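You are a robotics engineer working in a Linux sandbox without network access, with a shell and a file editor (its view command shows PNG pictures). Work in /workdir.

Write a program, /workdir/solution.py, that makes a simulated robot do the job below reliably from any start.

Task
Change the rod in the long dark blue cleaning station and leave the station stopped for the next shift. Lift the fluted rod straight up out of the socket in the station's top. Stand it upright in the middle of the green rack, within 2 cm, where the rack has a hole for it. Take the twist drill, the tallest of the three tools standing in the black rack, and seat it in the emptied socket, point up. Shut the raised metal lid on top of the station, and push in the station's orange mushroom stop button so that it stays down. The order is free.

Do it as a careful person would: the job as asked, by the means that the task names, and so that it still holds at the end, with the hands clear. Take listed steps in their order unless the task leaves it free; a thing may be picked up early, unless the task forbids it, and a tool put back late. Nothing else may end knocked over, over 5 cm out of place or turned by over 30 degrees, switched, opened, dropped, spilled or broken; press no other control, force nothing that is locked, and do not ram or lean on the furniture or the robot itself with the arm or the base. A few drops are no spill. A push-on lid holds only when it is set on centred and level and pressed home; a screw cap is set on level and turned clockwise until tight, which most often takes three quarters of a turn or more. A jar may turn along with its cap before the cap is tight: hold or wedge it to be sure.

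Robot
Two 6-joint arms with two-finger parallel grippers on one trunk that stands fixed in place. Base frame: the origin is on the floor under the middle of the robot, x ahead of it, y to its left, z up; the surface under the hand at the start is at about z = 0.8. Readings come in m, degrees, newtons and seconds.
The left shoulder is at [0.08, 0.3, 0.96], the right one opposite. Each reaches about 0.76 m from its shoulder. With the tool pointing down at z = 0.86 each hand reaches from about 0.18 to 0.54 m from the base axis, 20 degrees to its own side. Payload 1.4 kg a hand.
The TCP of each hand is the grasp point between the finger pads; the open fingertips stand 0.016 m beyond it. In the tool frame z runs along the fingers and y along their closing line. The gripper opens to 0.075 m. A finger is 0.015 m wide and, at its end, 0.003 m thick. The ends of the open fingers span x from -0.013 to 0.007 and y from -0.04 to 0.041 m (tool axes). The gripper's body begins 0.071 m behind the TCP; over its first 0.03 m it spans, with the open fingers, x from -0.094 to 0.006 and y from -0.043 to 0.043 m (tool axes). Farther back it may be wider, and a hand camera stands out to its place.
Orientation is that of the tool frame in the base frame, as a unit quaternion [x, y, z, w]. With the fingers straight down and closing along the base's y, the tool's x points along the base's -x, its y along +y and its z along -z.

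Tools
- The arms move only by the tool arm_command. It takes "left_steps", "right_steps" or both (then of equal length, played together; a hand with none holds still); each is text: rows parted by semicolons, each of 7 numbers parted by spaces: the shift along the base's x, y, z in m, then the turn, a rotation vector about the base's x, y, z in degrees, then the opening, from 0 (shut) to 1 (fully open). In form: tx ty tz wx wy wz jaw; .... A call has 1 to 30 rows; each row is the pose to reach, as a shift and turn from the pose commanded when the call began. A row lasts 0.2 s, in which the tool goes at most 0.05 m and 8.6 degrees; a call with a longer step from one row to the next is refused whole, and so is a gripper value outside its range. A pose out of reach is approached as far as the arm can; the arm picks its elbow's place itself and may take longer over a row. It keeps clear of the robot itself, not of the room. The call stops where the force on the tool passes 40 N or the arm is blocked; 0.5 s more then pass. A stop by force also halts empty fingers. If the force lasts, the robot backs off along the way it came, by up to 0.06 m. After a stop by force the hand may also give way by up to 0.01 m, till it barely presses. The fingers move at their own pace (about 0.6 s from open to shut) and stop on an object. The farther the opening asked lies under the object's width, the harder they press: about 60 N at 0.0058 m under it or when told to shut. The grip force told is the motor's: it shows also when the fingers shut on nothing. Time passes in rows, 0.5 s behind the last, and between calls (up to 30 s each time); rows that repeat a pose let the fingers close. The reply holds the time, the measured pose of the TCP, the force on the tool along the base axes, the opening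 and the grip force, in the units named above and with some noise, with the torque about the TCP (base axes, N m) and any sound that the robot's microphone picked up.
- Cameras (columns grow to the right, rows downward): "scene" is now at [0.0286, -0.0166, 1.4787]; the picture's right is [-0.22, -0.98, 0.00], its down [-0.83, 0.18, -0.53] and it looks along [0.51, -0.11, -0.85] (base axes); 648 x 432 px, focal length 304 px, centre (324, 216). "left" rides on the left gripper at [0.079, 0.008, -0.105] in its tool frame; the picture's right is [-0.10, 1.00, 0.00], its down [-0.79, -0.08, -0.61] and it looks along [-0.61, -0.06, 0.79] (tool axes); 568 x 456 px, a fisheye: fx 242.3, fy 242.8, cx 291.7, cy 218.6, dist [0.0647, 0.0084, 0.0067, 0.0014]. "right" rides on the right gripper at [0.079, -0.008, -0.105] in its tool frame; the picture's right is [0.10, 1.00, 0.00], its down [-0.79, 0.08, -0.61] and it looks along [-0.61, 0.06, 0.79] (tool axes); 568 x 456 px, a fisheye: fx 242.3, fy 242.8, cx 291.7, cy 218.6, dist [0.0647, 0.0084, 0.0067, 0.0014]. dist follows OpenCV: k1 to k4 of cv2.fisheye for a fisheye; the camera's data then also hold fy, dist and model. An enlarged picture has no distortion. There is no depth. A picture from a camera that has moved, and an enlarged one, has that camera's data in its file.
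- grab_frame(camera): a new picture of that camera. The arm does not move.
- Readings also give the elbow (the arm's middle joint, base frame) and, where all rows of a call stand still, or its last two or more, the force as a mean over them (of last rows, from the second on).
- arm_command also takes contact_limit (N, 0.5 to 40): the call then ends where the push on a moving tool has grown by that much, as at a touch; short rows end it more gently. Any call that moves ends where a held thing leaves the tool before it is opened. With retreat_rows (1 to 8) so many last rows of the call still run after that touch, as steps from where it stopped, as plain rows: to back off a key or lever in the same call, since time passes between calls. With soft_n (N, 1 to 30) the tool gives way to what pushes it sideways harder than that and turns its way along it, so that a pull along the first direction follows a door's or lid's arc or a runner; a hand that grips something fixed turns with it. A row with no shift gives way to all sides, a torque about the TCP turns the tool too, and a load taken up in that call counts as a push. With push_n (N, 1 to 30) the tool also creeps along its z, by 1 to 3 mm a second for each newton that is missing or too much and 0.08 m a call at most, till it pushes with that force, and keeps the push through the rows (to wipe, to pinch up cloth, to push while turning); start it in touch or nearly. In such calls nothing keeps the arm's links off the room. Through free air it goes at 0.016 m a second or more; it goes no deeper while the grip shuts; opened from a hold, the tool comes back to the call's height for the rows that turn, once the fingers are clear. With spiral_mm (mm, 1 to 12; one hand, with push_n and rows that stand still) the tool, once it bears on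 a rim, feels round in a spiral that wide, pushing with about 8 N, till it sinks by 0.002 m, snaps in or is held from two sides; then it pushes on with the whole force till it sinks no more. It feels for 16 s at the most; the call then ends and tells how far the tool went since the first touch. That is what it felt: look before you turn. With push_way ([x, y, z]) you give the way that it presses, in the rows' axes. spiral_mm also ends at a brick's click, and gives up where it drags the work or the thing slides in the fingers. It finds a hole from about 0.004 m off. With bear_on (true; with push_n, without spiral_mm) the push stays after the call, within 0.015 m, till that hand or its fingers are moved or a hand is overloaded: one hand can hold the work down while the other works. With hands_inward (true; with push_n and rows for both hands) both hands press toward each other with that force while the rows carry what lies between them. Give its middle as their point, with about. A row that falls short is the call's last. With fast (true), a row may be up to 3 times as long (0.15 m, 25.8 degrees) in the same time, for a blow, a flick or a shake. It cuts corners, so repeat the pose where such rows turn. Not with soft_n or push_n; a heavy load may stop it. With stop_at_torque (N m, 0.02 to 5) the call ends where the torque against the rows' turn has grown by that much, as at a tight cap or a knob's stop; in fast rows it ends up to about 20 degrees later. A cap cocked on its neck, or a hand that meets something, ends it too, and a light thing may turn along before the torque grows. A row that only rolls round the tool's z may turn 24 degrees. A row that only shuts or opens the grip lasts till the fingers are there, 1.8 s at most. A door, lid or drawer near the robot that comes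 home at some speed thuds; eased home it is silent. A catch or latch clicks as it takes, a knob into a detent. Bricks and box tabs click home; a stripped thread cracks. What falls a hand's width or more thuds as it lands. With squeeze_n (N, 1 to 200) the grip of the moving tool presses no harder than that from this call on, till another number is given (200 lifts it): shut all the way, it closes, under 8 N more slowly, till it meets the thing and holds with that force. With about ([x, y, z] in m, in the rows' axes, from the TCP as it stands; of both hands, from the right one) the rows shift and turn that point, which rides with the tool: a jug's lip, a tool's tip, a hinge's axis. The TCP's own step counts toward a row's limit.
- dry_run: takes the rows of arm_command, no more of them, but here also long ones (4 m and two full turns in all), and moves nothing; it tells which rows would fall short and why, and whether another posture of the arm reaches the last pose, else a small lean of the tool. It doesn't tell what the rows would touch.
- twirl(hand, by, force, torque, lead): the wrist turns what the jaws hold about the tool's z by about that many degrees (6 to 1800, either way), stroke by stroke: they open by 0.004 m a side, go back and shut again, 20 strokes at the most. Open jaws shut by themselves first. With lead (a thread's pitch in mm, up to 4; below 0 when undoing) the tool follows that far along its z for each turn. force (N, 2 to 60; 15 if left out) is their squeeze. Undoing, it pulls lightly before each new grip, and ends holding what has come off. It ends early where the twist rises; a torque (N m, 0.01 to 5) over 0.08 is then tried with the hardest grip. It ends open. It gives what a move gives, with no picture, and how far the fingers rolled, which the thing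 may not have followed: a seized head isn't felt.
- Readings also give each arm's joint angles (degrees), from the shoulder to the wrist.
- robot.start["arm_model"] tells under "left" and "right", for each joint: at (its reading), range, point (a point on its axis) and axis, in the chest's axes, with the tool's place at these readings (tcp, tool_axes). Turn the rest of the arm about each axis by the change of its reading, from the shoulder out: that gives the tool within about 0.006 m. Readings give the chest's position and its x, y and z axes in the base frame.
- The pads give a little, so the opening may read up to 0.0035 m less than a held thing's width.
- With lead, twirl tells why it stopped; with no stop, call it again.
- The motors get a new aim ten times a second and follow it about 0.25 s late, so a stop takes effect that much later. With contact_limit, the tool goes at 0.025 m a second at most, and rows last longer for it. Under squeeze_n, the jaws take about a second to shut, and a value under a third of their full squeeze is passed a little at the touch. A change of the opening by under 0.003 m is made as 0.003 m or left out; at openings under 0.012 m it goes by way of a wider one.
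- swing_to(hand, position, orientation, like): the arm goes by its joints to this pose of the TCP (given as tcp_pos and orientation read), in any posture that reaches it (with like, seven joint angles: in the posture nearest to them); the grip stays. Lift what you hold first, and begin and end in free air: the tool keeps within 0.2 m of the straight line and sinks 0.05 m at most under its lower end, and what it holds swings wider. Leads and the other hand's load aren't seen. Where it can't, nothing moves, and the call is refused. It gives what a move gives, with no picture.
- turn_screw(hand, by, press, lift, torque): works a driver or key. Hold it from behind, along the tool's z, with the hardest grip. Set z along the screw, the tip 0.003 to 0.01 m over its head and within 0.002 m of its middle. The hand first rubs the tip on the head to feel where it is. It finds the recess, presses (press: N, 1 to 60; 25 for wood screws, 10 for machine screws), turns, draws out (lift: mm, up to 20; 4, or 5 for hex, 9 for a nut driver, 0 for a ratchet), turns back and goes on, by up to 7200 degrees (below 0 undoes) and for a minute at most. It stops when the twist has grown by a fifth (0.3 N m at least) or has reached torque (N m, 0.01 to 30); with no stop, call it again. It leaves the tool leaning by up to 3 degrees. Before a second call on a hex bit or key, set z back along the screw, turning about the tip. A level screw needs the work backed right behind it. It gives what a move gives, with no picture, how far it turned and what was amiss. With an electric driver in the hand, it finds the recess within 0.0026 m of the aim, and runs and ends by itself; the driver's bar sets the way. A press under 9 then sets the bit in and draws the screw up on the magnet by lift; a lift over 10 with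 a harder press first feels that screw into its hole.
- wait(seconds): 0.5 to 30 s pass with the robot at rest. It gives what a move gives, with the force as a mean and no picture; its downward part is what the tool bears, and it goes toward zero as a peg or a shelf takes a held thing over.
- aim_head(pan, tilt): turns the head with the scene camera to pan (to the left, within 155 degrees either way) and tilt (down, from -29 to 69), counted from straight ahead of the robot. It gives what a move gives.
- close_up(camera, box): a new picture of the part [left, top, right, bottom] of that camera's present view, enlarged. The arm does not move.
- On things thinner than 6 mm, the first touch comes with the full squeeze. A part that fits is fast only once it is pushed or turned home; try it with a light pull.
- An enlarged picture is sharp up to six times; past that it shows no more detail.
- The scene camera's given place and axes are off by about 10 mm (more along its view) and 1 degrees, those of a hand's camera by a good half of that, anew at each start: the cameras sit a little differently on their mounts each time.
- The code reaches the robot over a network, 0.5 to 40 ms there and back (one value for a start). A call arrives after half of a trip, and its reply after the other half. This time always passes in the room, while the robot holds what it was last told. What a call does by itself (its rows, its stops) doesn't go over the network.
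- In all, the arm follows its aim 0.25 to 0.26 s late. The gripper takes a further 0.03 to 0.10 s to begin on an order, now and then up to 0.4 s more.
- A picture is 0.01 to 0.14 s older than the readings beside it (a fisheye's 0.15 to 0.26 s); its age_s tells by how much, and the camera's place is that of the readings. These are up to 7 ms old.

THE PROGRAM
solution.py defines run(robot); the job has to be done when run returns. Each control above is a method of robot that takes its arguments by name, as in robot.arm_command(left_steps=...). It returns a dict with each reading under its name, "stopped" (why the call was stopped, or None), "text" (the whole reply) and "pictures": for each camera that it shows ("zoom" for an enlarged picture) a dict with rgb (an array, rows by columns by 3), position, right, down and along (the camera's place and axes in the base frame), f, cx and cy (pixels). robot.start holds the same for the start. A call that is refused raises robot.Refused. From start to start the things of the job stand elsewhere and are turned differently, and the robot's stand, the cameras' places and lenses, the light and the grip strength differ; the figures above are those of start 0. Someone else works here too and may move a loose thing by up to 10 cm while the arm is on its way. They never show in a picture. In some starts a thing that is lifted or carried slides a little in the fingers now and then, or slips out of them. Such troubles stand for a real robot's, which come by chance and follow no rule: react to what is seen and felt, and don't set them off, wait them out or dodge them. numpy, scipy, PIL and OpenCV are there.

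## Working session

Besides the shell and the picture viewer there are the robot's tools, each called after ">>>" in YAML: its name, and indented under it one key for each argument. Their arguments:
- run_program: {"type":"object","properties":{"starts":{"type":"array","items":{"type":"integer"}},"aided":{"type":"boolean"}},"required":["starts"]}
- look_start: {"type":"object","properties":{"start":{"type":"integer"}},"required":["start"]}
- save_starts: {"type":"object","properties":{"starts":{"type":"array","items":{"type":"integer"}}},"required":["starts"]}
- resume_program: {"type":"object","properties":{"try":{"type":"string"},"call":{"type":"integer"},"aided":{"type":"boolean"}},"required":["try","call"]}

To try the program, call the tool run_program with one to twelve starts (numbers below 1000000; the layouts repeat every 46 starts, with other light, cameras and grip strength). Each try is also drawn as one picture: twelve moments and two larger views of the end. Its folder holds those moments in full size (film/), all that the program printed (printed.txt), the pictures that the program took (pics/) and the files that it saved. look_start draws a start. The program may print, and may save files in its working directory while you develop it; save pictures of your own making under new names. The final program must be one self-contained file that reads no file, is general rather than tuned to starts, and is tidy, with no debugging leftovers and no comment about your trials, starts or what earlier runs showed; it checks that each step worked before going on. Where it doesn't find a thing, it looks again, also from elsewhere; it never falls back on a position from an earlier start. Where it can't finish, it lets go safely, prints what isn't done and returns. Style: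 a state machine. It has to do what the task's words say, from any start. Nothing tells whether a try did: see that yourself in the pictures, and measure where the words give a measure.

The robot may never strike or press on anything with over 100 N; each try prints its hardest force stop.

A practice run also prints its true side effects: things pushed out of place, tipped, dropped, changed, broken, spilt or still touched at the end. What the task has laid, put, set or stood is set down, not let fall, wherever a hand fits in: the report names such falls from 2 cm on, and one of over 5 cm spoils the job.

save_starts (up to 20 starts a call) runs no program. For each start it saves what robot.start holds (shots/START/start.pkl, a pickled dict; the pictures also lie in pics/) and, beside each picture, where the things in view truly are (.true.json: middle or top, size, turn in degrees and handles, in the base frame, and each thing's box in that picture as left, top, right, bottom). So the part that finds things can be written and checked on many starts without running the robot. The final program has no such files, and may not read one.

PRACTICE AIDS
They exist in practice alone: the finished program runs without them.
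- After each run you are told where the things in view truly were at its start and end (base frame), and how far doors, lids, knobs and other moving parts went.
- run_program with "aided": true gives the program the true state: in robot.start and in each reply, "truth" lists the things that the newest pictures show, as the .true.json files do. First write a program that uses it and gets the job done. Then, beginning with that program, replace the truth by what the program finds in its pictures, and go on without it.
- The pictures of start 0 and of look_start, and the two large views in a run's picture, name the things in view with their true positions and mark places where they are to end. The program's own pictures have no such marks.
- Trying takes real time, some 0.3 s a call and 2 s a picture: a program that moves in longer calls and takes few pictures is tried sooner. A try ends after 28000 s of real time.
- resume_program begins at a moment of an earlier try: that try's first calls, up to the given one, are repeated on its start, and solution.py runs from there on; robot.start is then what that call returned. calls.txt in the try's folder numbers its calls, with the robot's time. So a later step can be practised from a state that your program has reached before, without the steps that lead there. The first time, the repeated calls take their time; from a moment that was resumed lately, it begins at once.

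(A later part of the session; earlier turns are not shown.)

```bash
cd /workdir; cat src/p2_vision.py
```

```text
# The racks: spacing of the holes, their bore and chamfer, and the height of the top.
PITCH, BORE, CHAMFER, RACK_TOP = 0.038, 0.0055, 0.0008, TABLE + 0.034

# The station: height of its top, the ring round the socket, the stop button with its disc, and the
# socket's place as seen from that button along the station's own axes.
STATION_TOP = TABLE + 0.0745
RING_RADIUS, RING_WALL = 0.01255, 0.0004
DISC_RADIUS, CAP_RADIUS, CAP_HEIGHT, CAP_TRAVEL = 0.036, 0.0213, 0.03, 0.006
BUTTON_TO_SOCKET = np.array([0.046, 0.398, 0.0])

ROD_RADIUS, ROD_CHAMFER = 0.005, 0.0005
GRAZING = 0.09
FINGERTIPS = np.array([[0.004, -0.039, 0.016], [0.004, 0.039, 0.016]])

# Colour blends that tell a thing from its surroundings.
BRIGHT = np.array([0.33, 0.34, 0.33])
GREY_ON_BLUE = np.array([1.0, 0.0, -0.75])
YELLOW = np.array([0.3, 0.7, -1.0])
ORANGE = np.array([1.0, -1.0, 0.0])

# How far a frame may be off along and about its own axes.
LOOSE = np.array([0.03, 0.03, 0.03, 0.1, 0.1, 0.3])
FROM_HEAD = np.array([0.1, 0.1, 0.01, 0.01, 0.01, 0.3])
TIGHT = np.array([0.002, 0.004, 0.002, 0.02, 0.004, 0.02])


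def circle(count):
    angles = np.arange(count) * 2 * np.pi / count
    return np.stack([np.cos(angles), np.sin(angles), np.zeros(count)], 1)


def overhead(view, frame, half, cell):
    """The picture laid onto a frame's x-y plane: colours, what the picture covers, and local places."""
    along = [np.arange(-h, h + cell / 2, cell) for h in np.broadcast_to(half, 2)]
    local = np.stack(np.meshgrid(*along, [0.0], indexing='ij'), -1)[:, :, 0]
    pixels = view.project(frame(local))
    return view.sample(pixels), view.shows(pixels), local


def mean_under(image, mask):
    return cv2.filter2D(image.astype(np.float32), -1, (mask / mask.sum()).astype(np.float32))


def peaks(score, apart, least):
    """Indices of the local maxima of a score, the best first."""
    found = np.argwhere((score == ndimage.maximum_filter(score, apart)) & (score > least))
    return found[np.argsort(-score[tuple(found.T)])]


def settle(frame, misses, spread, scale, guess=None):
    """The frame near this one that makes misses(frame) small; spread is how far it may be off."""
    hop = frame.inverse() * (guess or frame)
    fit = least_squares(lambda x: np.r_[misses(frame.moved(x * spread)), x * scale],
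                        np.r_[hop.origin, rotvec(hop.axes)] / spread, loss='soft_l1', f_scale=scale, max_nfev=40)
    return frame.moved(fit.x * spread)


def outward(view, frame, points, tangents):
    """Pixels of the points of an anticlockwise outline, and its outward normals there."""
    pixels = view.project(frame(points))
    along = unit(view.project(frame(points + 1e-4 * tangents)) - pixels)
    return pixels, along[..., ::-1] * [-1, 1]


def edge_offsets(view, pixels, normals, reach, contrast):
    """How far along each normal the strongest edge lies, in pixels, and its strength; zero for none."""
    offsets = np.arange(-reach - 3, reach + 3.1, 0.5)
    across = pixels[:, None] + normals[:, None] * offsets[:, None]
    strip = np.mean([view.sample(across + k * normals[:, None, ::-1] * [-1, 1]) for k in (-1, 0, 1)], 0)
    strength = contrast(2 * ndimage.gaussian_filter1d(strip, 2.0, axis=1, order=1)[:, 6:-6])
    top = strength.argmax(1)
    inner = np.clip(top, 1, strength.shape[1] - 2)
    before, peak, after = (strength[np.arange(len(top)), inner + k] for k in (-1, 0, 1))
    shift = 0.5 * (after - before) / np.maximum(2 * peak - before - after, 1e-6)
    return offsets[inner + 6] + np.clip(shift, -1, 1) * 0.5, peak * (top == inner)


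def fit_outline(view, frame, outline, contrast, reach, spread):
    """Fits a thing to its outline in a picture. Gives its frame, and which points of the outline were seen.

    outline(eye) gives points and tangents in the thing's frame; contrast rates a colour change outward.
    The search goes by reach across, up and along the line of sight.
    """
    points, tangents = outline(frame.local(view.camera.origin))
    pixels, normals = outward(view, frame, points, tangents)
    way = frame(points.mean(0)) - view.camera.origin
    sight, across = unit(way), unit(np.cross(frame.up, way))
    pixel = np.linalg.norm(way) / view.focal[0]
    blur = max(1.2, max(reach[:2]) / pixel / 20)
    steps = np.array([1, 1, 1.5 * view.focal[0] / np.ptp(pixels, axis=0).max()]) * pixel * blur
    counts = (np.array(reach) / steps).astype(int)
    shifts = np.stack(np.meshgrid(*[np.arange(-n, n + 1) for n in counts]), -1).reshape(-1, 3) * steps
    shifts = shifts @ [across, np.cross(sight, across), sight]
    smooth = copy.copy(view)
    smooth.rgb = cv2.GaussianBlur(view.rgb, (0, 0), blur)
    scores = []
    for some in np.array_split(shifts, len(shifts) // 2000 + 1):
        trial = view.project(frame(points) + some[:, None])
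        change = smooth.sample(trial + normals * blur) - smooth.sample(trial - normals * blur)
        scores.append(np.sqrt(np.maximum(contrast(change), 0) * view.shows(trial)).mean(1))
    fitted = frame.shifted(shifts[np.argmax(np.concatenate(scores))])
    for window in (2 * blur + 2, 3, 2.5):
        points, tangents = outline(fitted.local(view.camera.origin))
        pixels, normals = outward(view, fitted, points, tangents)
        offset, strength = edge_offsets(view, pixels, normals, window, contrast)
        seen = view.shows(pixels) & (strength > max(1.0, 0.15 * np.percentile(strength, 80)))
        found = pixels + normals * offset[:, None]

        def misses(trial):
            return np.sum((view.project(trial(points)) - found) * normals, 1) * seen

        fitted = settle(frame, misses, spread, 0.4, fitted)
    return fitted, seen & (np.abs(misses(fitted)) < 0.8)


def brighter(change):
    return change @ BRIGHT


def fit_disc(view, near, radius, contrast, reach, spread):
    """Fits a thin disc, which cannot be seen to turn about its axis. Gives its frame and the share of its rim seen."""
    def outline(eye):
        spokes = circle(72)
        return spokes * radius - RING_WALL * np.outer(spokes @ eye > 0, UP), np.cross(UP, spokes)

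    frame, seen = fit_outline(view, near, outline, contrast, reach, np.r_[spread[:5], 1e-4])
    print('DBG round', radius, round(seen.mean(), 2), np.round(1000 * near.local(frame.origin), 1))
    return frame, seen.mean()


def first_edges(pictures, plain):
    """Rows and columns of the edges, common to most pictures, that the rows meet after so many cells of plain ground."""
    change = ndimage.gaussian_filter(pictures, (0, 4, 2.5, 0), order=(0, 0, 1, 0))
    strength = np.median(np.linalg.norm(change, axis=-1), 0)
    earlier = np.roll(ndimage.maximum_filter1d(strength, plain), plain // 2 + 8, axis=1)
    return np.nonzero((strength == ndimage.maximum_filter1d(strength, 9))
                      & (strength > 1.2) & (earlier < np.maximum(1.2, strength / 4)))


class Silhouette:
    """The outline of a mirroring rod that stands near a frame's z axis, on the plane there that faces the camera."""

    def __init__(self, views, frame, low, high):
        self.eye = frame.local(views[0].camera.origin)
        self.aside = unit(np.cross(UP, self.eye))
        self.cell = max(0.5 * np.linalg.norm(self.eye) / views[0].focal[0], 0.00005)
        count = int(0.012 / self.cell)
        self.across, self.along = np.arange(-count, count + 1) * self.cell, np.arange(low, high, self.cell)
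        plane = self.along[:, None, None] * UP + self.across[:, None] * self.aside
        self.pictures = np.array([view.sample(view.project(frame(plane))) for view in views])
        edges = [first_edges(self.pictures[:, :, ::way][:, :, :count * 9 // 10], count // 14) for way in (1, -1)]
        votes = [ndimage.gaussian_filter1d(np.bincount(columns, 0.3 + rows / len(self.along), count), 2)
                 for rows, columns in edges]
        left, right = np.meshgrid(self.across[:count], -self.across[:count], indexing='ij')
        likely = np.exp(-((left + right) / 0.01) ** 2 - ((right - left - 2 * ROD_RADIUS) / 0.002) ** 2)
        pair = np.unravel_index(np.argmax(np.outer(*votes) * likely), likely.shape)
        self.flanks = []
        for way, column, (rows, columns) in zip((1, -1), pair, edges):
            straight = np.abs(columns - column) <= 4
            self.flanks.append((self.along[rows[straight]], way * self.across[columns[straight]]))

    def shares(self, low, high):
        """How much of each flank is seen between two heights."""
        return np.array([np.sum((along > low) & (along < high)) for along, _ in self.flanks]) * self.cell / (high - low)

    def sides(self, low, high):
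        return np.array([across[(along > low) & (along < high)].mean() for along, across in self.flanks])

    def stands(self):
        """Whether a rod runs through the whole picture."""
        ends = self.along[[0, -1]]
        print('DBG stands', self.shares(*ends), [np.round(1000 * np.median(f[1]), 1) for f in self.flanks if len(f[1])])
        return self.shares(*ends).min() > 0.55 and abs(np.ptp(self.sides(*ends)) - 2 * ROD_RADIUS) < 0.0012

    def foot(self):
        """How plainly the rod's lower end shows, and its middle or None. The rod's width tells its distance."""
        if self.shares(*self.along[[0, -1]]).min() < 0.08:
            return 0.0, None
        distance, radius = np.hypot(*self.eye[:2]), ROD_RADIUS - ROD_CHAMFER
        offsets = self.across - self.sides(*self.along[[0, -1]]).mean()
        inner = np.abs(offsets) < 0.8 * radius
        columns, rows = first_edges(self.pictures.swapaxes(1, 2)[:, inner], 1)
        slope = self.eye[2] / distance
        votes = self.along[rows] + slope * np.sqrt(radius ** 2 - offsets[inner][columns] ** 2)
        ends = np.arange(self.along[0] + 0.003, self.along[-1] - 0.008, self.cell)
        arc = np.sum(np.abs(votes - ends[:, None]) < 3 * self.cell, 1) / inner.sum()
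        begins = [np.mean(self.shares(end + 0.0007, end + 0.0037) - self.shares(end - 0.003, end)) for end in ends]
        best = np.argmax(ndimage.gaussian_filter1d(arc, 1.5) + begins)
        end = ends[best]
        flanks = self.shares(end, end + 0.008)
        print('DBG foot', round(arc[best], 2), round(begins[best], 2), flanks)
        if min(arc[best], begins[best]) < 0.2 or flanks.min() < 0.15 or arc[best] + begins[best] < 0.8:
            return 0.0, None
        sides = self.sides(end, end + 0.008)
        lowest = sides.mean() * self.aside + (end - slope * radius) * UP
        nearest = self.eye + (2 * ROD_RADIUS / np.ptp(sides) - radius / distance) * (lowest - self.eye)
        return arc[best] + begins[best] + flanks.mean(), nearest - radius * np.cross(self.aside, UP)


def dark_spots(view, frame, half):
    """Hole-sized dark spots on a frame's plane: local places and the colour round each."""
    cell = 0.001
    colour, seen, local = overhead(view, frame, half, cell)
    shade = np.log(colour.max(-1) + 6)
    across, down = np.mgrid[-12:13, -12:13] * cell
    radius, angle = np.hypot(across, down) / (BORE + CHAMFER), np.arctan2(down, across)
    ring = (radius > 1.3) & (radius < 1.8)
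    around = np.sort([mean_under(shade, ring & (np.cos(angle - k * np.pi / 4) > 0.9)) for k in range(8)], 0)
    score = (around[0] + around[1]) / 2 - mean_under(shade, radius < 0.62)
    found = tuple(peaks(score * ndimage.binary_erosion(seen, iterations=8), 15, 0.18)[:80].T)
    return local[found], mean_under(colour, ring)[found]


def greenness(colour):
    return (colour[..., 1] - np.maximum(colour[..., 0], colour[..., 2])) / (colour[..., 1] + 10)


def match_grid(spots, columns, rows, slack):
    """The best grid of holes among the spots: which spots, and their cells counted from the middle."""
    best = (0.0, [], [])
    flat = spots[:, :2]
    terms = np.c_[flat, np.ones(len(flat))]
    last = np.array([columns - 1, rows - 1])
    for corner in flat:
        steps = flat - corner
        near = steps[np.abs(np.log(np.linalg.norm(steps, axis=1) / PITCH + 1e-9)) < slack]
        for a, b in itertools.permutations(near, 2):
            if (a[0] * b[1] - a[1] * b[0]) < np.cos(1.2 * slack) * np.linalg.norm(a) * np.linalg.norm(b):
                continue
            cells = steps @ np.linalg.inv([a, b])
            for tolerance in (0.2, 0.25, 0.2):
                whole = np.round(cells)
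                hit = (np.linalg.norm(cells - whole, axis=1) < tolerance) & (np.abs(whole).max(1) <= 3)
                cells = terms @ np.linalg.lstsq(terms[hit], whole[hit], rcond=None)[0]
            worth = hit * (1 - 2 * np.linalg.norm(cells - whole, axis=1))
            for start in itertools.product(range(1 - columns, 1), range(1 - rows, 1)):
                index = whole - start
                inside = hit & (index >= 0).all(1) & (index <= last).all(1)
                if worth[inside].sum() > best[0] and (np.ptp(index[inside], axis=0) == last).all():
                    best = (worth[inside].sum(), np.flatnonzero(inside), index[inside] - last / 2)
    return best[1:]


class Rack:
    """A block with a grid of holes. Its frame lies in the middle of its top; tools maps holes to heights."""

    depth, rim, opening = 0.026, BORE, 0.03

    def __init__(self, name, rows, green):
        self.name, self.rows, self.green = name, rows, green
        self.holes = np.array([[i - 1, j - (rows - 1) / 2, 0] for i in range(3) for j in range(rows)]) * PITCH
        self.high = np.array([3, rows]) * PITCH / 2 + 0.001
        self.low = -self.high
        self.frame, self.tools, self.overview = None, {}, None

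    def find(self, view, near, half, slack, spread):
        """The rack's frame if the picture shows it within half of the frame near, else None."""
        spots, colours = dark_spots(view, near, half)
        spots = spots[(greenness(colours) > 0.1) == self.green]
        used, cells = match_grid(spots, 3, self.rows, slack)
        if len(used) < self.rows + 3:
            return None
        model, places = np.c_[cells * PITCH, np.zeros(len(cells))], spots[used]
        product = (model - model.mean(0)).T @ (places - places.mean(0))
        angle = np.arctan2(product[0, 1] - product[1, 0], product[0, 0] + product[1, 1])
        frame = Frame(near(places.mean(0) - spin(2, angle) @ model.mean(0)), near.axes @ spin(2, angle))
        pixels = view.project(near(places))
        frame = settle(frame, lambda f: (view.project(f(model)) - pixels).ravel(), spread, 1.0)
        if np.median(np.linalg.norm(view.meet(pixels, frame) - model, axis=1)) > 0.002:
            return None
        alike = np.pi / 2 if self.rows == 3 else np.pi
        return frame * Frame(np.zeros(3), spin(2, -alike * np.round(angle / alike)))

    def outline(self, eye):
        """The edge of each hole's dark part: its bore, or its rim where that hides the chamfer."""
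        spokes = circle(16)
        hidden = ((eye - self.holes) @ spokes.T > eye[2])[..., None]
        points = self.holes[:, None] + spokes * BORE + CHAMFER * np.where(hidden, spokes, -UP)
        return points.reshape(-1, 3), np.tile(np.cross(UP, spokes), (len(self.holes), 1))

    def refine(self, view, near, reach, spread, whole=False):
        """The frame fitted to the holes in the picture, or None if they don't bear it out, or the whole of it if asked."""
        frame, seen = fit_outline(view, near, self.outline, brighter, reach, spread)
        counts = seen.reshape(-1, 16).sum(1) * (unit(near.local(view.camera.origin) - self.holes)[:, 2] > GRAZING)
        print('DBG holes', counts, np.round(1000 * near.local(frame.origin), 1))
        grid = counts.reshape(3, -1)
        if whole and min(*grid[[0, -1]].max(1), *grid[:, [0, -1]].max(0)) < 6:
            return None
        return frame if np.maximum(counts - 6, 0).sum() >= 20 else None

    @staticmethod
    def hides_top(view, frame, hole):
        """Whether something hides the rack's plain top right behind a hole."""
        way = unit((frame.local(view.camera.origin) - hole) * [1, 1, 0])
        patch = np.linspace(0.0085, 0.014, 8)[:, None, None] * way + np.outer(np.arange(-3, 4), np.cross(UP, way)) / 1000
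        behind, before = (np.log(view.sample(view.project(frame(hole + k * patch))) @ BRIGHT + 15) for k in (-1, 1))
        return np.abs(behind - np.median(before)).mean() > 0.18 or not view.shows(view.project(frame(hole)))

    def measure_tools(self, views):
        """Tells the height of what stands in each hole from pictures taken from different sides.

        A tool breaks up the plain ground over its hole in each of them, and ends in a tip that glints.
        """
        heights, offsets = np.arange(0.014, 0.085, 0.001), np.linspace(-0.0065, 0.0065, 27)
        self.tools = {}
        for index, hole in enumerate(self.holes):
            if not all(self.hides_top(view, frame, hole) for view, frame in views):
                continue
            busy, glint = [], []
            for view, frame in views:
                aside = unit(np.cross(UP, frame.local(view.camera.origin) - hole))
                pixels = view.project(frame(hole + heights[:, None, None] * UP + offsets[:, None] * aside))
                shade = ndimage.gaussian_filter(np.log(view.sample(pixels) @ BRIGHT + 15), 0.7)
                core = ndimage.uniform_filter1d(shade[:, 8:-8].mean(1), 5)
                shown = view.shows(pixels).all(1)
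                busy.append(np.where(shown, np.ptp(shade, axis=1), np.inf))
                glint.append(np.where(shown, core - np.roll(core, 11), np.inf))
            filled = np.cumsum(np.where(np.min(busy, 0) > 0.2, 1, -2)).argmax()
            if filled > 18:
                self.tools[index] = heights[18 + np.min(glint, 0)[18:filled + 1].argmax()] + 0.003


class Socket:
    """The socket in the station's top, known by the steel ring round it. Its frame has the station's axes."""

    name, depth, rim, opening = 'socket', 0.0185, RING_RADIUS, 0.04
    holes, low, high = np.zeros((1, 3)), np.array([-0.087, -0.46]), np.array([0.2, 0.45])

    def __init__(self):
        self.frame, self.tools = None, {}

    @staticmethod
    def fit(view, near, reach, spread):
        def contrast(change):
            return -change @ GREY_ON_BLUE + 0.3 * np.linalg.norm(change, axis=-1)

        return fit_disc(view, near, RING_RADIUS, contrast, reach, spread)

    def refine(self, view, near, reach, spread):
        """The frame fitted to the ring in the picture, or None if it doesn't bear it out."""
        frame, share = self.fit(view, near, reach, spread)
        return frame if share > 0.5 and unit(near.local(view.camera.origin))[2] > GRAZING else None

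    def find(self, view, near, half, spread):
        """The ring's frame within half of the frame near, or None."""
        cell = 0.001
        colour, seen, local = overhead(view, near, half + 0.02, cell)
        across, down = np.mgrid[-20:21, -20:21] * cell
        radius, angle = np.hypot(across, down) / RING_RADIUS, np.arctan2(down, across)
        grey, steps = colour @ GREY_ON_BLUE, []
        for k in range(8):
            sector = np.cos(angle - k * np.pi / 4) > 0.9
            steps.append(mean_under(grey, sector & (abs(radius - 0.75) < 0.13))
                         - mean_under(grey, sector & (abs(radius - 1.35) < 0.2)))
        score = np.sort(steps, 0)[1:4].mean(0) * seen
        fits = [self.fit(view, Frame(near(local[tuple(index)]), near.axes), (0.002, 0.002, 0.05), spread)
                for index in peaks(score, 15, 5)[:3]]
        frame, share = max(fits, key=lambda fit: fit[1], default=(None, 0))
        return frame if share > 0.6 else None


def yellowish(colour):
    red, green, blue = np.moveaxis(colour, -1, 0)
    return (blue < 0.8 * green) & (green > 0.75 * red) & (red > 0.8 * green) & (green > 90)


def find_button(view, near, half, spread):
    """The frame of the yellow disc under the orange stop button within half of the frame near, or None."""
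    cell = 0.003
    colour, seen, local = overhead(view, near, np.add(half, 0.06), cell)
    red, green, blue = np.moveaxis(colour, -1, 0)
    radius = np.hypot(*np.mgrid[-29:30, -29:30]) * cell

    def share(mask, low, high):
        ring = (radius >= low) & (radius < high)
        return mean_under(mask & seen, ring) / np.maximum(mean_under(seen, ring), 0.5)

    score = (share(yellowish(colour), 0.02, 0.035) * share(blue > 1.1 * red, 0.042, 0.052)
             * (share((red > 1.2 * green) & (red > 1.4 * blue) & (red > 110), 0, 0.085) > 0.02))
    for index in peaks(score, 15, 0.15)[:2]:
        frame, share = fit_disc(view, Frame(near(local[tuple(index)]), near.axes), DISC_RADIUS,
                                lambda change: -change @ YELLOW, (0.012, 0.012, 0.08), spread)
        if share > 0.45:
            return frame
    return None


def cap_height(view, disc):
    """How high the top of the orange cap stands over its disc, from the cap's far outline."""
    rim = circle(48) * CAP_RADIUS
    rim = rim[rim @ unit(disc.local(view.camera.origin) * [1, 1, 0]) < -0.5 * CAP_RADIUS]
    heights = np.arange(0.012, 0.036, 0.0002)
    orange = view.sample(view.project(disc(rim + heights[:, None, None] * UP))) @ ORANGE
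    return heights[np.argmin(ndimage.gaussian_filter1d(orange.mean(1), 2, order=1))]


def station_turn(view, button):
    """The station's turn about the vertical, from the front edge of its blue body."""
    near = Frame(button + [-0.05, 0.3, 0])
    colour, seen, local = overhead(view, near, (0.2, 0.3), 0.004)
    blue = (colour[..., 2] > 1.45 * colour[..., 0] + 4) & (colour[..., 2] > colour[..., 1]) & seen
    blue = ndimage.binary_opening(blue, np.ones((3, 3)))
    front = local[blue.argmax(0), np.arange(blue.shape[1])][blue.any(0)]
    if len(front) < 40:
        return 0.0
    gap = len(front) // 2
    steps = front[gap:] - front[:-gap]
    return -np.median(np.arctan2(steps[:, 0], steps[:, 1]))


def find_fingertips(shade, middle):
    """Pixels of the open fingertips left and right of a column, where shade is 1 for the ground; or None."""
    labels, _ = ndimage.label(ndimage.binary_opening(shade < 0.65, np.ones((3, 3))))
    lower = labels[len(labels) // 2:]
    sizes = np.bincount(lower.ravel(), minlength=labels.max() + 1)
    rows, columns = np.nonzero((labels > 0) & (sizes[labels] > 500))
    tips = []
    for side in (columns < middle, columns > middle):
        if not side.any():
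            return None
        tips.append([columns[side & (rows <= rows[side].min() + 3)].mean(), rows[side].min()])
    return np.array(tips)


class Scan:
    """Enlarged pictures of the bench from the head, laid side by side onto the table's plane."""

    cell = 0.00125

    def __init__(self, views, frame, half):
        total, cover = 0.0, 1e-6
        for view in views:
            colour, seen, local = overhead(view, frame, half, self.cell)
            total, cover = total + np.log(colour + 15) * seen[..., None], cover + seen[..., None]
        self.shade = ndimage.gaussian_filter(total / cover, (0.8, 0.8, 0))
        self.frame, self.places, self.eye = frame, frame(local), views[0].camera.origin

    def novelty(self, before):
        """From 0 to 1, how plainly each place shows a thing that an earlier scan did not."""
        def spread(shade, size):
            return ndimage.minimum_filter(shade, (size, size, 1)), ndimage.maximum_filter(shade, (size, size, 1))

        shade = self.shade - np.median(self.shade - before.shade, (0, 1))
        (low, high), (dark, bright) = spread(before.shade, 3), spread(shade, 9)
        change = np.maximum(low - shade, shade - high).max(-1)
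        return np.clip(np.minimum(change / 0.12, (bright - dark).max(-1) / 0.25) - 1, 0, 1)

    def new_bars(self, before):
        """The ends of the long things that an earlier scan did not show, the plainest first."""
        novelty = self.novelty(before)
        labels, _ = ndimage.label(ndimage.gaussian_filter(novelty, 3) > 0.12)
        sizes = np.bincount(labels.ravel(), novelty.ravel() * (labels.ravel() > 0))
        bars = []
        for label in np.argsort(-sizes)[:4]:
            points = self.places[(labels == label) & (novelty > 0.3)]
            if sizes[label] > 50:
                middle = points.mean(0)
                way = np.linalg.svd(points - middle, full_matrices=False)[2][0]
                bars.append(middle + np.outer(np.percentile((points - middle) @ way, [0.5, 99.5]), way))
        return [ends for ends in bars if 0.04 < np.linalg.norm(ends[1] - ends[0]) < 0.17]

    def room(self, front):
        """How far each place lies from all that is not bare table, which reaches no farther than x = front."""
        slope = np.hypot(*(ndimage.gaussian_filter(self.shade, (1.5, 1.5, 0), order=order)
                           for order in ((1, 0, 0), (0, 1, 0)))).max(-1)
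        edges = ndimage.binary_dilation(slope > 0.045, iterations=4, border_value=1)
        labels, _ = ndimage.label(~edges & (self.places[..., 0] < front))
        return ndimage.distance_transform_edt(labels == 1 + np.bincount(labels.ravel())[1:].argmax()) * self.cell


def fit_bar(view, ends, reach):
    """Fits a lying rod to a picture, within reach of where its ends are thought to be.

    Gives how plainly it shows, its ends, and how much more fluted its second half is than its first.
    """
    cell, middle, length = 0.0005, ends.mean(0), np.linalg.norm(ends[1] - ends[0])
    way, sight = (ends[1] - ends[0]) / length, unit(middle - view.camera.origin)
    normal = unit(sight - (sight @ way) * way)
    shown = int((length + ROD_RADIUS * abs(sight @ way) / (sight @ normal)) / cell)
    along, across = (np.arange(-half, half, cell) for half in (shown * cell / 2 + reach + 0.012, reach + 0.012))
    off = np.hypot(np.maximum(np.abs(along)[:, None], 0), across) / reach
    fits = []
    for angle in np.radians(np.arange(-6, 6.1, 1.5)):
        lengthwise = turn(angle * normal) @ way
        plane = middle + along[:, None, None] * lengthwise + across[:, None] * np.cross(normal, lengthwise)
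        shade = np.log(view.sample(view.project(plane)) + 15)
        streaks = np.linalg.norm(ndimage.gaussian_filter(shade, (2, 1, 0), order=(0, 1, 0)), axis=-1)
        streaks = ndimage.uniform_filter1d(np.sqrt(streaks), 21, axis=1)
        band = streaks - 0.5 * np.maximum(np.roll(streaks, 21, 1), np.roll(streaks, -21, 1))
        beyond = ndimage.uniform_filter1d(streaks, 16, axis=0)
        score = (ndimage.uniform_filter1d(band, shown, axis=0)
                 - 0.15 * sum(np.roll(beyond, side * (shown // 2 + 10), 0) for side in (-1, 1)))
        score = (score - 0.03 * off ** 2) * (off < 1)
        row, column = np.unravel_index(score.argmax(), score.shape)
        core = shade[row - shown * 4 // 10:row + shown * 4 // 10, column - 7:column + 8]
        ripple = np.linalg.norm(ndimage.gaussian_filter(core, (1.5, 0.7, 0), order=(1, 0, 0)), axis=-1).mean(1)
        first, _, second = (np.median(part) for part in np.array_split(ripple, 3))
        found = plane[row, column] + np.outer([-0.5, 0.5], lengthwise) * length
        scale = (middle - view.camera.origin)[2] / (plane[row, column] - view.camera.origin)[2]
        fits.append((score[row, column], found + (scale - 1) * (plane[row, column] - view.camera.origin),
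                     np.log(second / first)))
    return max(fits, key=lambda fit: fit[0])
```

```bash
cd /workdir; cat src/p3_arm.py src/p4_plan.py
```

```text
class Rig:
    """The robot with its latest readings, what it has heard, and its head camera."""

    def __init__(self, robot):
        self.robot = robot
        self.readings = dict(robot.start)
        self.sounds = []

    def call(self, name, **arguments):
        try:
            reply = getattr(self.robot, name)(**arguments)
        except self.robot.Refused as refusal:
            raise Trouble(f'{name} was refused: {refusal}') from refusal
        self.readings.update(reply)
        self.sounds += [line for line in reply['text'].splitlines() if line.startswith('heard')]
        return reply

    def heard(self, sound):
        return any(sound in line for line in self.sounds)

    def picture(self, camera, box=None):
        if box is None:
            return View(self.call('grab_frame', camera=camera)['pictures'][camera])
        return View(self.call('close_up', camera=camera, box=box)['pictures']['zoom'])

    def head(self, pan, tilt):
        self.call('aim_head', pan=float(pan), tilt=float(tilt))
        return self.picture('scene')


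class Arm:
    """One arm with its camera. Poses are true ones, as far as the camera has told the errors of the readings."""

    def __init__(self, rig, name):
        self.rig, self.name = rig, name
        self.side = 1 if name == 'left' else -1
        self.signs = np.array([-self.side, 1, 1, 1, -self.side, -self.side])
        self.bias = np.zeros(6)
        self.mount = np.zeros(3)
        self.evidence = []
        self.aim = self.read()
        self.way = np.zeros(6)
        self.load, self.bearer = 0.0, np.zeros(3)
        self.opening = FULL_OPENING
        self.lens = View(rig.robot.start['pictures'][name]).carried(self.tool().inverse())

    def read(self):
        """The motors' angles, sharpened by the finer reading of the TCP."""
        told = np.array(self.rig.readings[self.name + '_joint angles'])[[0, 1, 3, 4, 5, 6]]
        q = np.radians(told - [0, 0, 0, 0, 90, 0]) * self.signs
        tcp = chain(self.side, q)[0].origin
        shifts = jacobian(self.side, q, tcp)[:3]
        miss = self.rig.readings[self.name + '_tcp_pos'] - tcp
        return q + shifts.T @ np.linalg.solve(shifts @ shifts.T + 0.01 * np.eye(3), miss)

    def joints(self):
        return self.read() + self.bias

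    def tool(self, q=None):
        return chain(self.side, self.joints() if q is None else q)[0]

    def width(self):
        return self.rig.readings[self.name + '_grip_width']

    def look(self, points=None, least=95):
        """A picture from the hand, enlarged round the points if there are any."""
        tool = self.tool() * Frame(self.mount)
        box = None if points is None else self.lens.carried(tool).box(points, least)
        return self.rig.picture(self.name, box).carried(tool * self.tool(self.read()).inverse())

    def would_see(self, tool, points):
        lens = self.lens.carried(tool * Frame(self.mount))
        return lens.shows(lens.project(points)).all()

    def find_camera(self):
        """Looks at the open fingertips against the ceiling, to tell where the camera really sits."""
        shades = []
        for swivel, wrist in ((40, -15), (40, -27), (30, -5), (50, -35), (20, -20), (45, -8)):
            self.swing(np.radians([swivel * self.side, -20, 100, wrist, 0, 0]))
            tool = self.tool()
            view = self.look(tool(FINGERTIPS * [1, 1.7, 1]))
            bright = cv2.GaussianBlur(view.rgb.max(-1), (0, 0), 0.7)
            shades.append(bright / np.percentile(bright[:len(bright) // 2], 25))
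            if len(shades) < 2:
                continue
            tips = find_fingertips(np.maximum(*shades[-2:]), view.project(tool(FINGERTIPS.mean(0)))[0])
            if tips is not None:
                fit = least_squares(lambda shift: (view.project(tool(FINGERTIPS - shift)) - tips).ravel(), np.zeros(3))
                if np.abs(fit.fun).max() < 4 and np.linalg.norm(fit.x) < 0.045:
                    self.mount = fit.x
                    return
        raise Trouble(f'the {self.name} fingertips were not made out')

    def learn(self, frame, height):
        """Works a level thing of known height, just seen, into the joints' errors; gives its frame anew."""
        seen = self.tool().inverse() * frame
        moves = jacobian(self.side, self.joints(), frame.origin)[[4, 3, 2]] * [[1], [-1], [1]]
        misses = np.r_[-frame.up[:2], height - frame.origin[2]] + moves @ self.bias
        self.evidence.append(np.c_[moves, misses] / [[0.008], [0.008], [0.002]])
        rows = np.vstack(self.evidence + [np.c_[np.diag(1 / np.radians([1, 1, 1, 2, 2, 2])), np.zeros(6)]])
        self.bias = np.linalg.lstsq(rows[:, :6], rows[:, 6], rcond=None)[0]
        seen = self.tool() * seen
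        return Frame(seen.origin, align(frame.up, seen.up) @ frame.axes)

    def play(self, aims, **options):
        """Sends these motor aims as rows, split where a step is too long. Tells why it stopped, if it did."""
        rows, aims = [], [np.clip(aim, JOINT_LOW, JOINT_HIGH) for aim in aims]
        for last, aim in zip([self.aim] + aims, aims):
            for parts in itertools.count(1):
                steps = [last + (aim - last) * k / parts for k in range(parts + 1)]
                hops = [self.tool(a).inverse() * self.tool(b) for a, b in zip(steps, steps[1:])]
                if all(np.linalg.norm(h.origin) < 0.045 and np.linalg.norm(rotvec(h.axes)) < 0.14 for h in hops):
                    break
            rows += steps[1:]
        for first in range(0, len(rows), 30):
            start, batch = self.tool(self.aim), rows[first:first + 30]
            table = [[*(tool.origin - start.origin), *np.degrees(rotvec(tool.axes @ start.axes.T)),
                      self.opening / FULL_OPENING] for tool in map(self.tool, batch)]
            text = '; '.join(' '.join(f'{value:.6f}' for value in row) for row in table)
            stopped = self.rig.call('arm_command', **{self.name + '_steps': text}, **options)['stopped']
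            if stopped:
                self.aim, self.way, self.load = self.read(), np.zeros(6), 0.0
                return stopped
            self.aim = batch[-1]
        return None

    def move(self, aims):
        stopped = self.play(aims + aims[-1:])
        if stopped:
            raise Trouble(f'the {self.name} arm was stopped: {stopped}')

    def friction(self, q):
        return FRICTION + FRICTION_BY_REACH * np.linalg.norm((self.tool(q).origin - SHOULDER * [1, self.side, 1])[:2])

    def lead(self, q):
        """How far the motors' aim must lie ahead of the joints, for their friction and for the load."""
        give = jacobian(self.side, q, self.tool(q)(self.bearer))[2] / STIFFNESS
        return self.way * self.friction(q) + self.load * give

    def follow(self, path, afresh=False):
        """Takes the joints along a path.

        What the motors now lag beyond their lead is kept up on short moves, and dropped if the move starts afresh.
        """
        at, aims = self.joints(), []
        lag = 0 if afresh else np.clip(self.aim - self.read() - self.lead(at), -0.035, 0.035)
        for q in path:
            moving = np.abs(q - at) > 0.001
            self.way = np.where(moving, np.sign(q - at), self.way)
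            at = np.where(moving, q, at)
            aims.append(at - self.bias + lag + self.lead(at))
        self.move(aims)

    def bear(self, load, bearer=np.zeros(3), rows=3):
        """Makes a point of the tool bear so many newtons, or press down if under zero. Tells of a stop."""
        before = self.lead(self.joints())
        self.load, self.bearer = load, bearer
        change = self.lead(self.joints()) - before
        return self.play([self.aim + change * k / rows for k in range(1, rows + 1)])

    def dip(self):
        """The turn of the shoulder joint that lowers the TCP by one unit."""
        return np.eye(6)[1] / -jacobian(self.side, self.joints(), self.tool().origin)[2, 1]

    def lower(self, depth, sway=0.0):
        """Goes on down from a fine position by the shoulder joint alone; then the wrist sways so far to each side."""
        steps = [(0.5, 0), (1, 0)] + [(1, side) for side in (0.5, 1, 0.3, -0.4, -1, -0.4, 0) if sway]
        self.move([self.aim + self.dip() * depth * part + np.eye(6)[4] * sway * side for part, side in steps])

    def approach(self, aim):
        """Draws back from a motor aim and comes down to it, so that friction and play act alike each time."""
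        q, dip = self.joints(), self.dip()
        back = -APPROACH * RUN_UP
        back = back + dip * (jacobian(self.side, q, self.tool().origin)[2] @ back)
        slack, above = 2 * APPROACH * self.friction(q), aim - 0.01 * dip
        self.way = APPROACH
        self.move([above - slack * (dip != 0), above + back - slack, above + back - slack, above, (above + aim) / 2, aim])

    def steer(self, held, goal, gain=1.0):
        """Brings a held frame nearer to the goal's place and, as far as the arm allows, its up to the goal's."""
        q = self.joints()
        foot = self.tool() * held
        weights = np.array([1, 1, 1, 0.03, 0.03])
        miss = np.r_[goal.origin - foot.origin, np.cross(foot.up, goal.up)[:2]] * weights
        moves = jacobian(self.side, q, foot.origin)[:5] * weights[:, None]
        effort = np.diag([0.02, 0.02, 0.02, 0.015, 0.015, 0.03])
        change = lsq_linear(np.vstack([moves, effort]), np.r_[gain * miss, np.zeros(6)], method='bvls',
                            bounds=(JOINT_LOW - self.aim, JOINT_HIGH - self.aim)).x
        self.approach(self.aim + change + (APPROACH - self.way) * self.friction(q))

    def leeway(self, tool):
        """Degrees left to a joint's limit at a pose, or the like measure of what is left to the arm's full stretch."""
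        q, spare = solve(self.side, tool)
        left = np.r_[np.delete(q - self.bias - JOINT_LOW, 2), JOINT_HIGH - q + self.bias]
        return min(np.degrees(left.min()), 600 * spare)

    def reach(self, tool):
        if self.leeway(tool) < -6:
            raise Trouble(f'the {self.name} arm cannot reach {np.round(tool.origin, 3)}')
        return np.clip(solve(self.side, tool)[0], JOINT_LOW + self.bias, JOINT_HIGH + self.bias)

    def drawn_in(self, tool):
        """A pose brought so much nearer to the shoulder as the arm's length asks."""
        for _ in range(2):
            short = max(0.002 - solve(self.side, tool)[1], 0)
            tool = tool.shifted(-short * level(bearing(self.side, tool.origin)))
        return tool

    def lifted(self, rise):
        return self.drawn_in(self.tool().shifted(rise * UP))

    def line(self, goal, step=0.02):
        """Moves the tool along a straight line."""
        start = self.tool()
        hop = start.inverse() * goal
        change = np.r_[hop.origin, rotvec(hop.axes)]
        count = int(max(np.linalg.norm(change[:3]) / step, np.linalg.norm(change[3:]) / 0.09)) + 1
        self.follow([self.reach(start.moved(change * k / count)) for k in range(1, count + 1)])

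    def arrive(self, goal, step=0.02):
        """Moves along a straight line, and makes up for what the soft joints fall short."""
        for _ in range(3):
            self.line(goal, step)
            if np.linalg.norm(self.tool().origin - goal.origin) < 0.005:
                break

    def swing(self, *goals):
        """Moves all joints evenly to each set of angles in turn, easing in and out."""
        path = []
        for start, goal in zip((self.joints(),) + goals, goals):
            count = int(np.abs(goal - start).max() / 0.07) + 2
            path += [start + (goal - start) * (1 - np.cos(np.pi * k / count)) / 2 for k in range(1, count + 1)]
        self.follow(path, afresh=True)

    def grip(self, opening):
        self.opening = opening
        self.play([self.aim] * 5)

    def shut_slowly(self):
        """Shuts the fingers so softly that they do not flick a thing away, and then grips hard."""
        self.opening = 0.0
        self.play([self.aim] * 10, squeeze_n=6)
        self.play([self.aim] * 3, squeeze_n=200)

    def anchor(self, q):
        """Swings to these motor angles by the robot's own planner, which makes the aim known exactly."""
        tool = self.tool(q)
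        told = np.degrees(q * self.signs) + [0, 0, 0, 0, 90, 0]
        self.rig.call('swing_to', hand=self.name, position=tool.origin.tolist(),
                      orientation=Rotation.from_matrix(tool.axes).as_quat().tolist(),
                      like=np.insert(told, 2, 0.0).tolist())
        self.aim, self.way = q.copy(), np.zeros(6)
ROD_WEIGHT = 1.0
GAINS = (1.0, 1.0, 0.7, 0.5, 0.5, 0.5, 0.5)
SLIDES = (0.0, 0.011, 0.022, 0.033, -0.011)
AIMS = np.array([-0.7, -0.7, -2.0, 0.3, -3.2, 1.5, -1.3, -0.7]) / 1000
SWAY = np.radians(1.0)
TIP = FINGERTIPS.mean(0)

# Balls (x, y, z, radius in the tool frame) that cover the camera, its stalk, the gripper and the fingers.
HAND_BALLS = np.array([[0.085, 0, -0.113, 0.015], [0.06, 0, -0.11, 0.012], [0.035, 0, -0.11, 0.012],
                       *([-0.005, y, -0.085, 0.02] for y in (-0.045, -0.015, 0.015, 0.045)),
                       *([x, y, -0.086, 0.018] for x in (-0.045, -0.078) for y in (-0.025, 0.0, 0.025)),
                       *([-0.005, y, -0.045, 0.014] for y in (-0.025, 0.025)),
                       *([-0.002, y, z, 0.009] for y in (-0.015, 0.015) for z in (-0.018, 0.007)),
                       [-0.044, 0, -0.13, 0.05], [-0.044, 0, -0.19, 0.04]])


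def pinch(pitch, ahead, height):
    """The frame of a rod's foot in the tool frame, when fingers of this pitch hold it so high and ahead of the TCP."""
    axes = facing(0, pitch).T
    return Frame(ahead * UP - height * axes[:, 2], axes)


def grasp(length, pitch, ahead):
    """The pinch for working at holes: so far below the rod's top as leaves the camera room over the bench."""
    hang = -pinch(pitch, ahead, 0.0).local(HAND_BALLS[0, :3])[2]
    return pinch(pitch, ahead, np.clip(hang + 0.0255, 0.06, length - 0.012))


def lying(foot, tip):
    """The frame of a rod that lies or leans: at its foot, with z along it and x downward."""
    along = unit(tip - foot)
    aside = unit(np.cross(UP, along))
    return Frame(foot, np.array([np.cross(aside, along), aside, along]).T)


def shallow(pitch):
    """How far ahead of the TCP the fingers meet a rod that lies on what their tips touch."""
    return TIP[2] + (0.007 * abs(np.sin(np.radians(pitch))) - ROD_RADIUS) / np.cos(np.radians(pitch))


def ease(arm, tool, blocks, opening):
    """How easily an arm holds a pose with the fingertips on the ground: under zero where it gets tight."""
    room = arm.leeway(tool) - 2
    if room < -6:
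        return room
    fingers = np.array([[0, y * (opening + 0.004), z, 0.006] for y in (-0.5, 0.5) for z in (-0.02, -0.005, 0.01)])
    return min(room, 10, 1000 * clearance(tool, blocks, HAND_BALLS[HAND_BALLS[:, 2] < -0.03]),
               1000 * clearance(tool.shifted(0.026 * UP), blocks, fingers))


def headed(frame, heading):
    """The frame with the same place and up, and its x along a heading."""
    return Frame(frame.origin, align(UP, frame.up) @ spin(2, np.radians(heading)))


def folded(swivel):
    return np.r_[swivel, np.radians([-20, 115, 50, 0, 0])]


def raised(q, degrees):
    """Joint angles with the hand lifted."""
    return np.clip(q + np.radians([0, -0.3, -1, 0.8, 0, 0]) * degrees, JOINT_LOW + 0.08, JOINT_HIGH - 0.08)


def block(frame, low, high):
    return frame, np.array(low), np.array(high)


def clearance(tool, blocks, balls=HAND_BALLS):
    """The least distance from the balls on the tool to the blocks."""
    centres = tool(balls[:, :3])
    gaps = [np.linalg.norm(np.maximum(np.maximum(low - frame.local(centres), frame.local(centres) - high), 0), axis=1)
            for frame, low, high in blocks]
    return (np.min(gaps, 0) - balls[:, 3]).min()


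@dataclasses.dataclass
class Hole:
    """One hole of a rack, or the socket."""

    holder: object
    index: int

    def mouth(self, heading=0.0):
        frame = self.holder.frame
        return headed(Frame(frame(self.holder.holes[self.index]), frame.axes), heading)

    def pose(self, held, heading, height, back=0.0):
        """The tool's pose with a held rod's foot at a height over the mouth."""
        return self.mouth(heading) * Frame([-back, 0, height]) * held.inverse()

    def hover(self, arm, held, heading, height, lowest=None):
        """The tool's pose over the hole, drawn back as far as the arm's length asks.

        Given a lowest height, it also goes back and down till the camera has the hole in view.
        """
        rim = self.mouth()(circle(8) * self.holder.rim)
        for back in np.arange(0, 0.06, 0.003):
            tool = self.pose(held, heading, height if lowest is None else max(height - 0.6 * back, lowest), back)
            if solve(arm.side, tool)[1] > 0.003 and (lowest is None or arm.would_see(tool, rim)):
                break
        return tool

    def best_heading(self, arm, held, blocks):
        """The best heading for working a rod at this hole, after its score: under zero where it gets tight."""
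        best = (-np.inf, 0.0)
        others = [self.holder.frame(self.holder.holes[index]) for index in self.holder.tools if index != self.index]
        for heading in bearing(arm.side, self.mouth().origin) + np.arange(-125, 126, 2.5):
            tools = [self.pose(held, heading, height) for height in (0.006, -self.holder.depth)]
            room = min(arm.leeway(tool) for tool in tools) - 2
            if room < -12:
                best = max(best, (room, heading))
                continue
            tools.append(self.hover(arm, held, heading, 0.022, 0.012))
            gap = min(clearance(tool, blocks) for tool in tools)
            score = min(room, 1000 * gap, 10) + min(gap, 0.04) * 50 - abs(solve(arm.side, tools[0])[0][4])
            for ahead, beside, _ in map(self.mouth(heading).local, others):
                score -= max(0.0, 1 - abs(beside) / 0.022) * (8 if ahead < 0 else 3)
            best = max(best, (score, heading))
        return best


@dataclasses.dataclass
class Piece:
    """A rod that has to go from its home into another hole. Its hole is the one where it was last worked at."""

    name: str
    length: float
    home: Hole = None
    goal: Hole = None
    hole: Hole = None


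@dataclasses.dataclass
class Fetch:
    """A way to pick up a lying rod. It is final if the rod can go into its hole in this grasp."""

    score: float
    arm: Arm
    tool: Frame
    held: Frame
    opening: float
    final: bool
```

```bash
cd /workdir; sed -n 400,420p src/p5_job.py; cat dev/wrapper.py dev/inject_drop.py dev/short.sh dev/ed.py dev/hk.py; cat dev/an23.py
```

```text
    def sight_bar(self, plan, ways, rise, reach):
        """Looks at the lying piece from over a planned grasp. Gives its ends, and how fluted the second one is."""
        arm = plan.arm
        rise = max(rise, rise + 0.04 + ways[0][1][:, 2].max() - plan.tool(HAND_BALLS[0, :3])[2])
        self.travel(arm, arm.reach(arm.drawn_in(plan.tool.shifted(rise * UP))))
        arm.grip(FULL_OPENING)
        view = arm.look(np.vstack([ends[:, None] + circle(8) * (reach + 0.01) for _, ends in ways]))
        fits = [(doubt, *fit_bar(view, ends, reach)) for doubt, ends in ways]
        print('DBG bars', [(round(1000 * d), round(float(s), 3), round(1000 * (e[1, 2] - e[0, 2])), round(float(f), 2)) for d, s, e, f in fits])
        _, score, ends, fluted = max(fits, key=lambda fit: fit[1] - 3 * fit[0])
        print('DBG bar', np.round(ends, 3).tolist())
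        if score < 0.16:
            raise Trouble(f'the {self.piece.name} was not made out where it lies')
        return ends, fluted

    def plan_lay(self):
        """The tool's pose for laying the held piece on the bare table, such that it can then be taken by the right end."""
        arm, setter, length, blocks = self.worker, self.nearer(self.socket.frame.origin), self.piece.length, self.blocks()
        room = self.before.room(self.socket.frame([*self.socket.low, 0])[0] - 0.02)
        final, plans = grasp(length, 16, shallow(16)), []
        spots = np.argwhere(room[::24, ::24] > 0.04) * 24
import sys; sys.path.insert(0,'/workdir/dev')
from harness import *
import traceback, builtins
P=module()
def run(robot):
    robot=Logger(robot);out=open('dbg.txt','w');src=source()
    extra=open('/workdir/dev/inject.py').read() if os.path.exists('/workdir/dev/inject.py') else ''
    exec(extra,P.__dict__);open('prog.py','w').write(src+'\n\n'+extra)
    def pr(*a):
        builtins.print(len(robot.log),*a,file=out,flush=True)
        if not str(a[0]).startswith('DBG'):builtins.print(*a)
    P.print=pr
    try: P.run(robot)
    except Exception as e: traceback.print_exc(file=out);out.flush();print('EXC',repr(e))
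    finally: robot.save()
# practice only: lets the piece go once at a chance moment of its carry
_init,_play=Job.__init__,Arm.play
def _i(s,robot):
    _init(s,robot);s.rig.job=s
    s.rng=np.random.default_rng(int(robot.start['pictures']['scene']['rgb'].sum())%100000+SALT)
    s.when={n:int(s.rng.choice([4,5,5,6,6,7,8,9,10])) for n in('rod','drill')};s.count=collections.Counter()
def _p(a,aims,**o):
    j=a.rig.job
    if j.held and j.piece.name in j.when:
        j.count[j.piece.name]+=1
        if j.count[j.piece.name]==j.when[j.piece.name]:
            _play(a,aims[:int(j.rng.integers(1,len(aims)+1))]);a.opening=0.016;_play(a,[a.aim]*5);a.opening=0.0
            _play(a,[raised(a.aim,1)]*5)
            print('DBG INJECTED',j.piece.name,j.count[j.piece.name],np.round(a.tool().origin,3))
            raise Trouble('injected drop')
    return _play(a,aims,**o)
Job.__init__,Arm.play=_i,_p
SALT=1
#!/bin/bash
# short.sh run : the states and troubles of a try
grep -E "DBG (state|INJ|fetch|pinch|lay|ways)|^[0-9]+ [a-zA-Z_]+:|Not done|Error|Traceback" /workdir/runs/$1/dbg.txt | awk '$1>=75 || !/^[0-9]/' | sed 's/DBG //; s/state //' | cut -c1-${2:-60} | tr '\n' ';' | sed 's/;/; /g'; echo
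def sub(path,a,b,new):
    path='/workdir/src/'+path;s=open(path).read();assert s.count(a)==1,(a,s.count(a));i=s.index(a);j=s.index(b,i) if b else len(s)
    open(path,'w').write(s[:i]+new+s[j:])
def rep(path,a,b):
    path='/workdir/src/'+path;s=open(path).read();assert s.count(a)==1,(a,s.count(a));open(path,'w').write(s.replace(a,b))
C,V,A,L,J='p1_core.py','p2_vision.py','p3_arm.py','p4_plan.py','p5_job.py'
# replays a run with its own program, calling hook(module, replay) first
from feet import *
class Done(BaseException):pass
def replay(run,hook,quiet=True):
    run='/workdir/runs/'+run;m=own(run);r=Replay(run);jobs=[]
    J0=m.Job.__init__
    def init(s,robot):J0(s,robot);m.job=s
    m.Job.__init__=init
    if not quiet:m.print=lambda *a:print(r.i,*a)
    hook(m,r)
    try:m.run(r)
    except Done:pass
    except End as e:print('END',e)
    return m,r
def bgr(v):return np.ascontiguousarray(v.rgb[...,::-1].astype(np.uint8))
def dots(im,px,c=(0,0,255),r=1):
    for p in np.reshape(px,(-1,2)):
        if np.abs(p).max()<5000:cv2.circle(im,tuple(np.round(p*16).astype(int)),int(r*16),c,-1,cv2.LINE_AA,4)
    return im
def sheet(ims,cols,w=400,path='/workdir/pics/m.png'):
    ims=[cv2.resize(i,None,fx=w/i.shape[1],fy=w/i.shape[1],interpolation=cv2.INTER_AREA) for i in ims];H=max(i.shape[0] for i in ims)
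    s=np.zeros((H*((len(ims)+cols-1)//cols),w*cols,3),np.uint8)
    for k,i in enumerate(ims):s[k//cols*H:k//cols*H+i.shape[0],k%cols*w:k%cols*w+i.shape[1]]=i
    cv2.imwrite(path,s)
# geometry of every fetch: planned roll/askew/pitch and result
from hk import *
import re
for run in sum([sorted(glob.glob('/workdir/runs/'+p)) for p in sys.argv[1:]],[]):
    L=open(run+'/dbg.txt').read().split('\n');st,log=load(run)
    W=__import__('walk')
    for k,l in enumerate(L):
        if 'DBG pinch' not in l:continue
        i=int(l.split()[0]);f=[x for x in L[:k] if 'DBG fetch' in x][-1];b=eval([x for x in L[:k] if 'DBG bar ' in x][-1].split('bar')[1])
        h=f.split()[4];q=np.radians([float(x) for x in f[f.rindex('[')+1:-1].split()]);T=W.chain(1 if h=='left' else -1,q)[0]
        b=np.array(b);u=W.unit(b[1]-b[0]);y=T.axes[:,1];z=T.axes[:,2]
        tip=T(W.TIP);along=(tip-b[0])@u
        print(run[-11:],i,h[0],f.split()[5],'roll %3.0f askew %3.0f down %3.0f along %3.0f z0 %.3f rise %3.0f'%(np.degrees(np.arcsin(y[2])),np.degrees(np.arcsin(y@u)),np.degrees(np.arcsin(-z[2])),1000*along,b[:,2].min(),1000*abs(b[1,2]-b[0,2])),'| touch',L[k-1].split('touch')[1],'pinch',l.split('pinch')[1])
```

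```bash
cd /workdir; grep -n "DBG tools" runs/03[12]*/dbg.txt | cut -c1-200; cd dev; ./short.sh 032_start33 | cut -c1-200 | tail -60
```

```text
runs/031_start30/dbg.txt:21:49 DBG tools green rack {6: 0.049}
runs/031_start30/dbg.txt:24:52 DBG tools black rack {2: 0.047, 5: 0.062, 9: 0.046}
runs/031_start33/dbg.txt:21:51 DBG tools green rack {0: 0.048}
runs/031_start33/dbg.txt:24:54 DBG tools black rack {2: 0.048, 5: 0.061, 9: 0.048}
runs/031_start35/dbg.txt:21:48 DBG tools green rack {0: 0.046}
runs/031_start35/dbg.txt:24:51 DBG tools black rack {2: 0.049, 5: 0.061, 9: 0.048}
runs/031_start36/dbg.txt:21:49 DBG tools green rack {2: 0.047}
runs/031_start36/dbg.txt:24:52 DBG tools black rack {2: 0.047, 5: 0.06, 9: 0.048}
runs/031_start46/dbg.txt:21:49 DBG tools green rack {6: 0.046}
runs/031_start46/dbg.txt:24:52 DBG tools black rack {2: 0.046, 5: 0.06, 9: 0.048}
runs/031_start47/dbg.txt:21:50 DBG tools green rack {8: 0.048}
runs/031_start47/dbg.txt:24:53 DBG tools black rack {2: 0.046, 5: 0.061, 9: 0.048}
runs/031_start48/dbg.txt:21:49 DBG tools green rack {2: 0.044}
runs/031_start48/dbg.txt:24:52 DBG tools black rack {2: 0.049, 5: 0.061, 9: 0.048}
runs/031_start57/dbg.txt:21:49 DBG tools green rack {0: 0.047}
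runs/031_start57/dbg.txt:24:52 DBG tools black rack {2: 0.048, 5: 0.062, 9: 0.048}
runs/032_start12/dbg.txt:21:45 DBG tools green rack {8: 0.048}
runs/032_start12/dbg.txt:24:48 DBG tools black rack {2: 0.048, 5: 0.061}
runs/032_start25/dbg.txt:21:48 DBG tools green rack {6: 0.047}
runs/032_start25/dbg.txt:24:51 DBG tools black rack {2: 0.049, 5: 0.061, 9: 0.048}
runs/032_start33/dbg.txt:21:51 DBG tools green rack {0: 0.049}
runs/032_start33/dbg.txt:24:54 DBG tools black rack {2: 0.048, 5: 0.061, 9: 0.049}
runs/032_start4/dbg.txt:21:49 DBG tools green rack {8: 0.05}
runs/032_start4/dbg.txt:24:52 DBG tools black rack {2: 0.047, 5: 0.062, 9: 0.047}
76 take_piece; 94 set_piece; 105 INJECTED rod 9 [0.356 0.294 0.946]; 105 set_piece: injected drop; 105 find_piece; 133 seek_piece; 146 ways 0.313 -1.26 0 [(2, [[0.263, 0.332, 0.84], [0.326, 0; 146 fet
```

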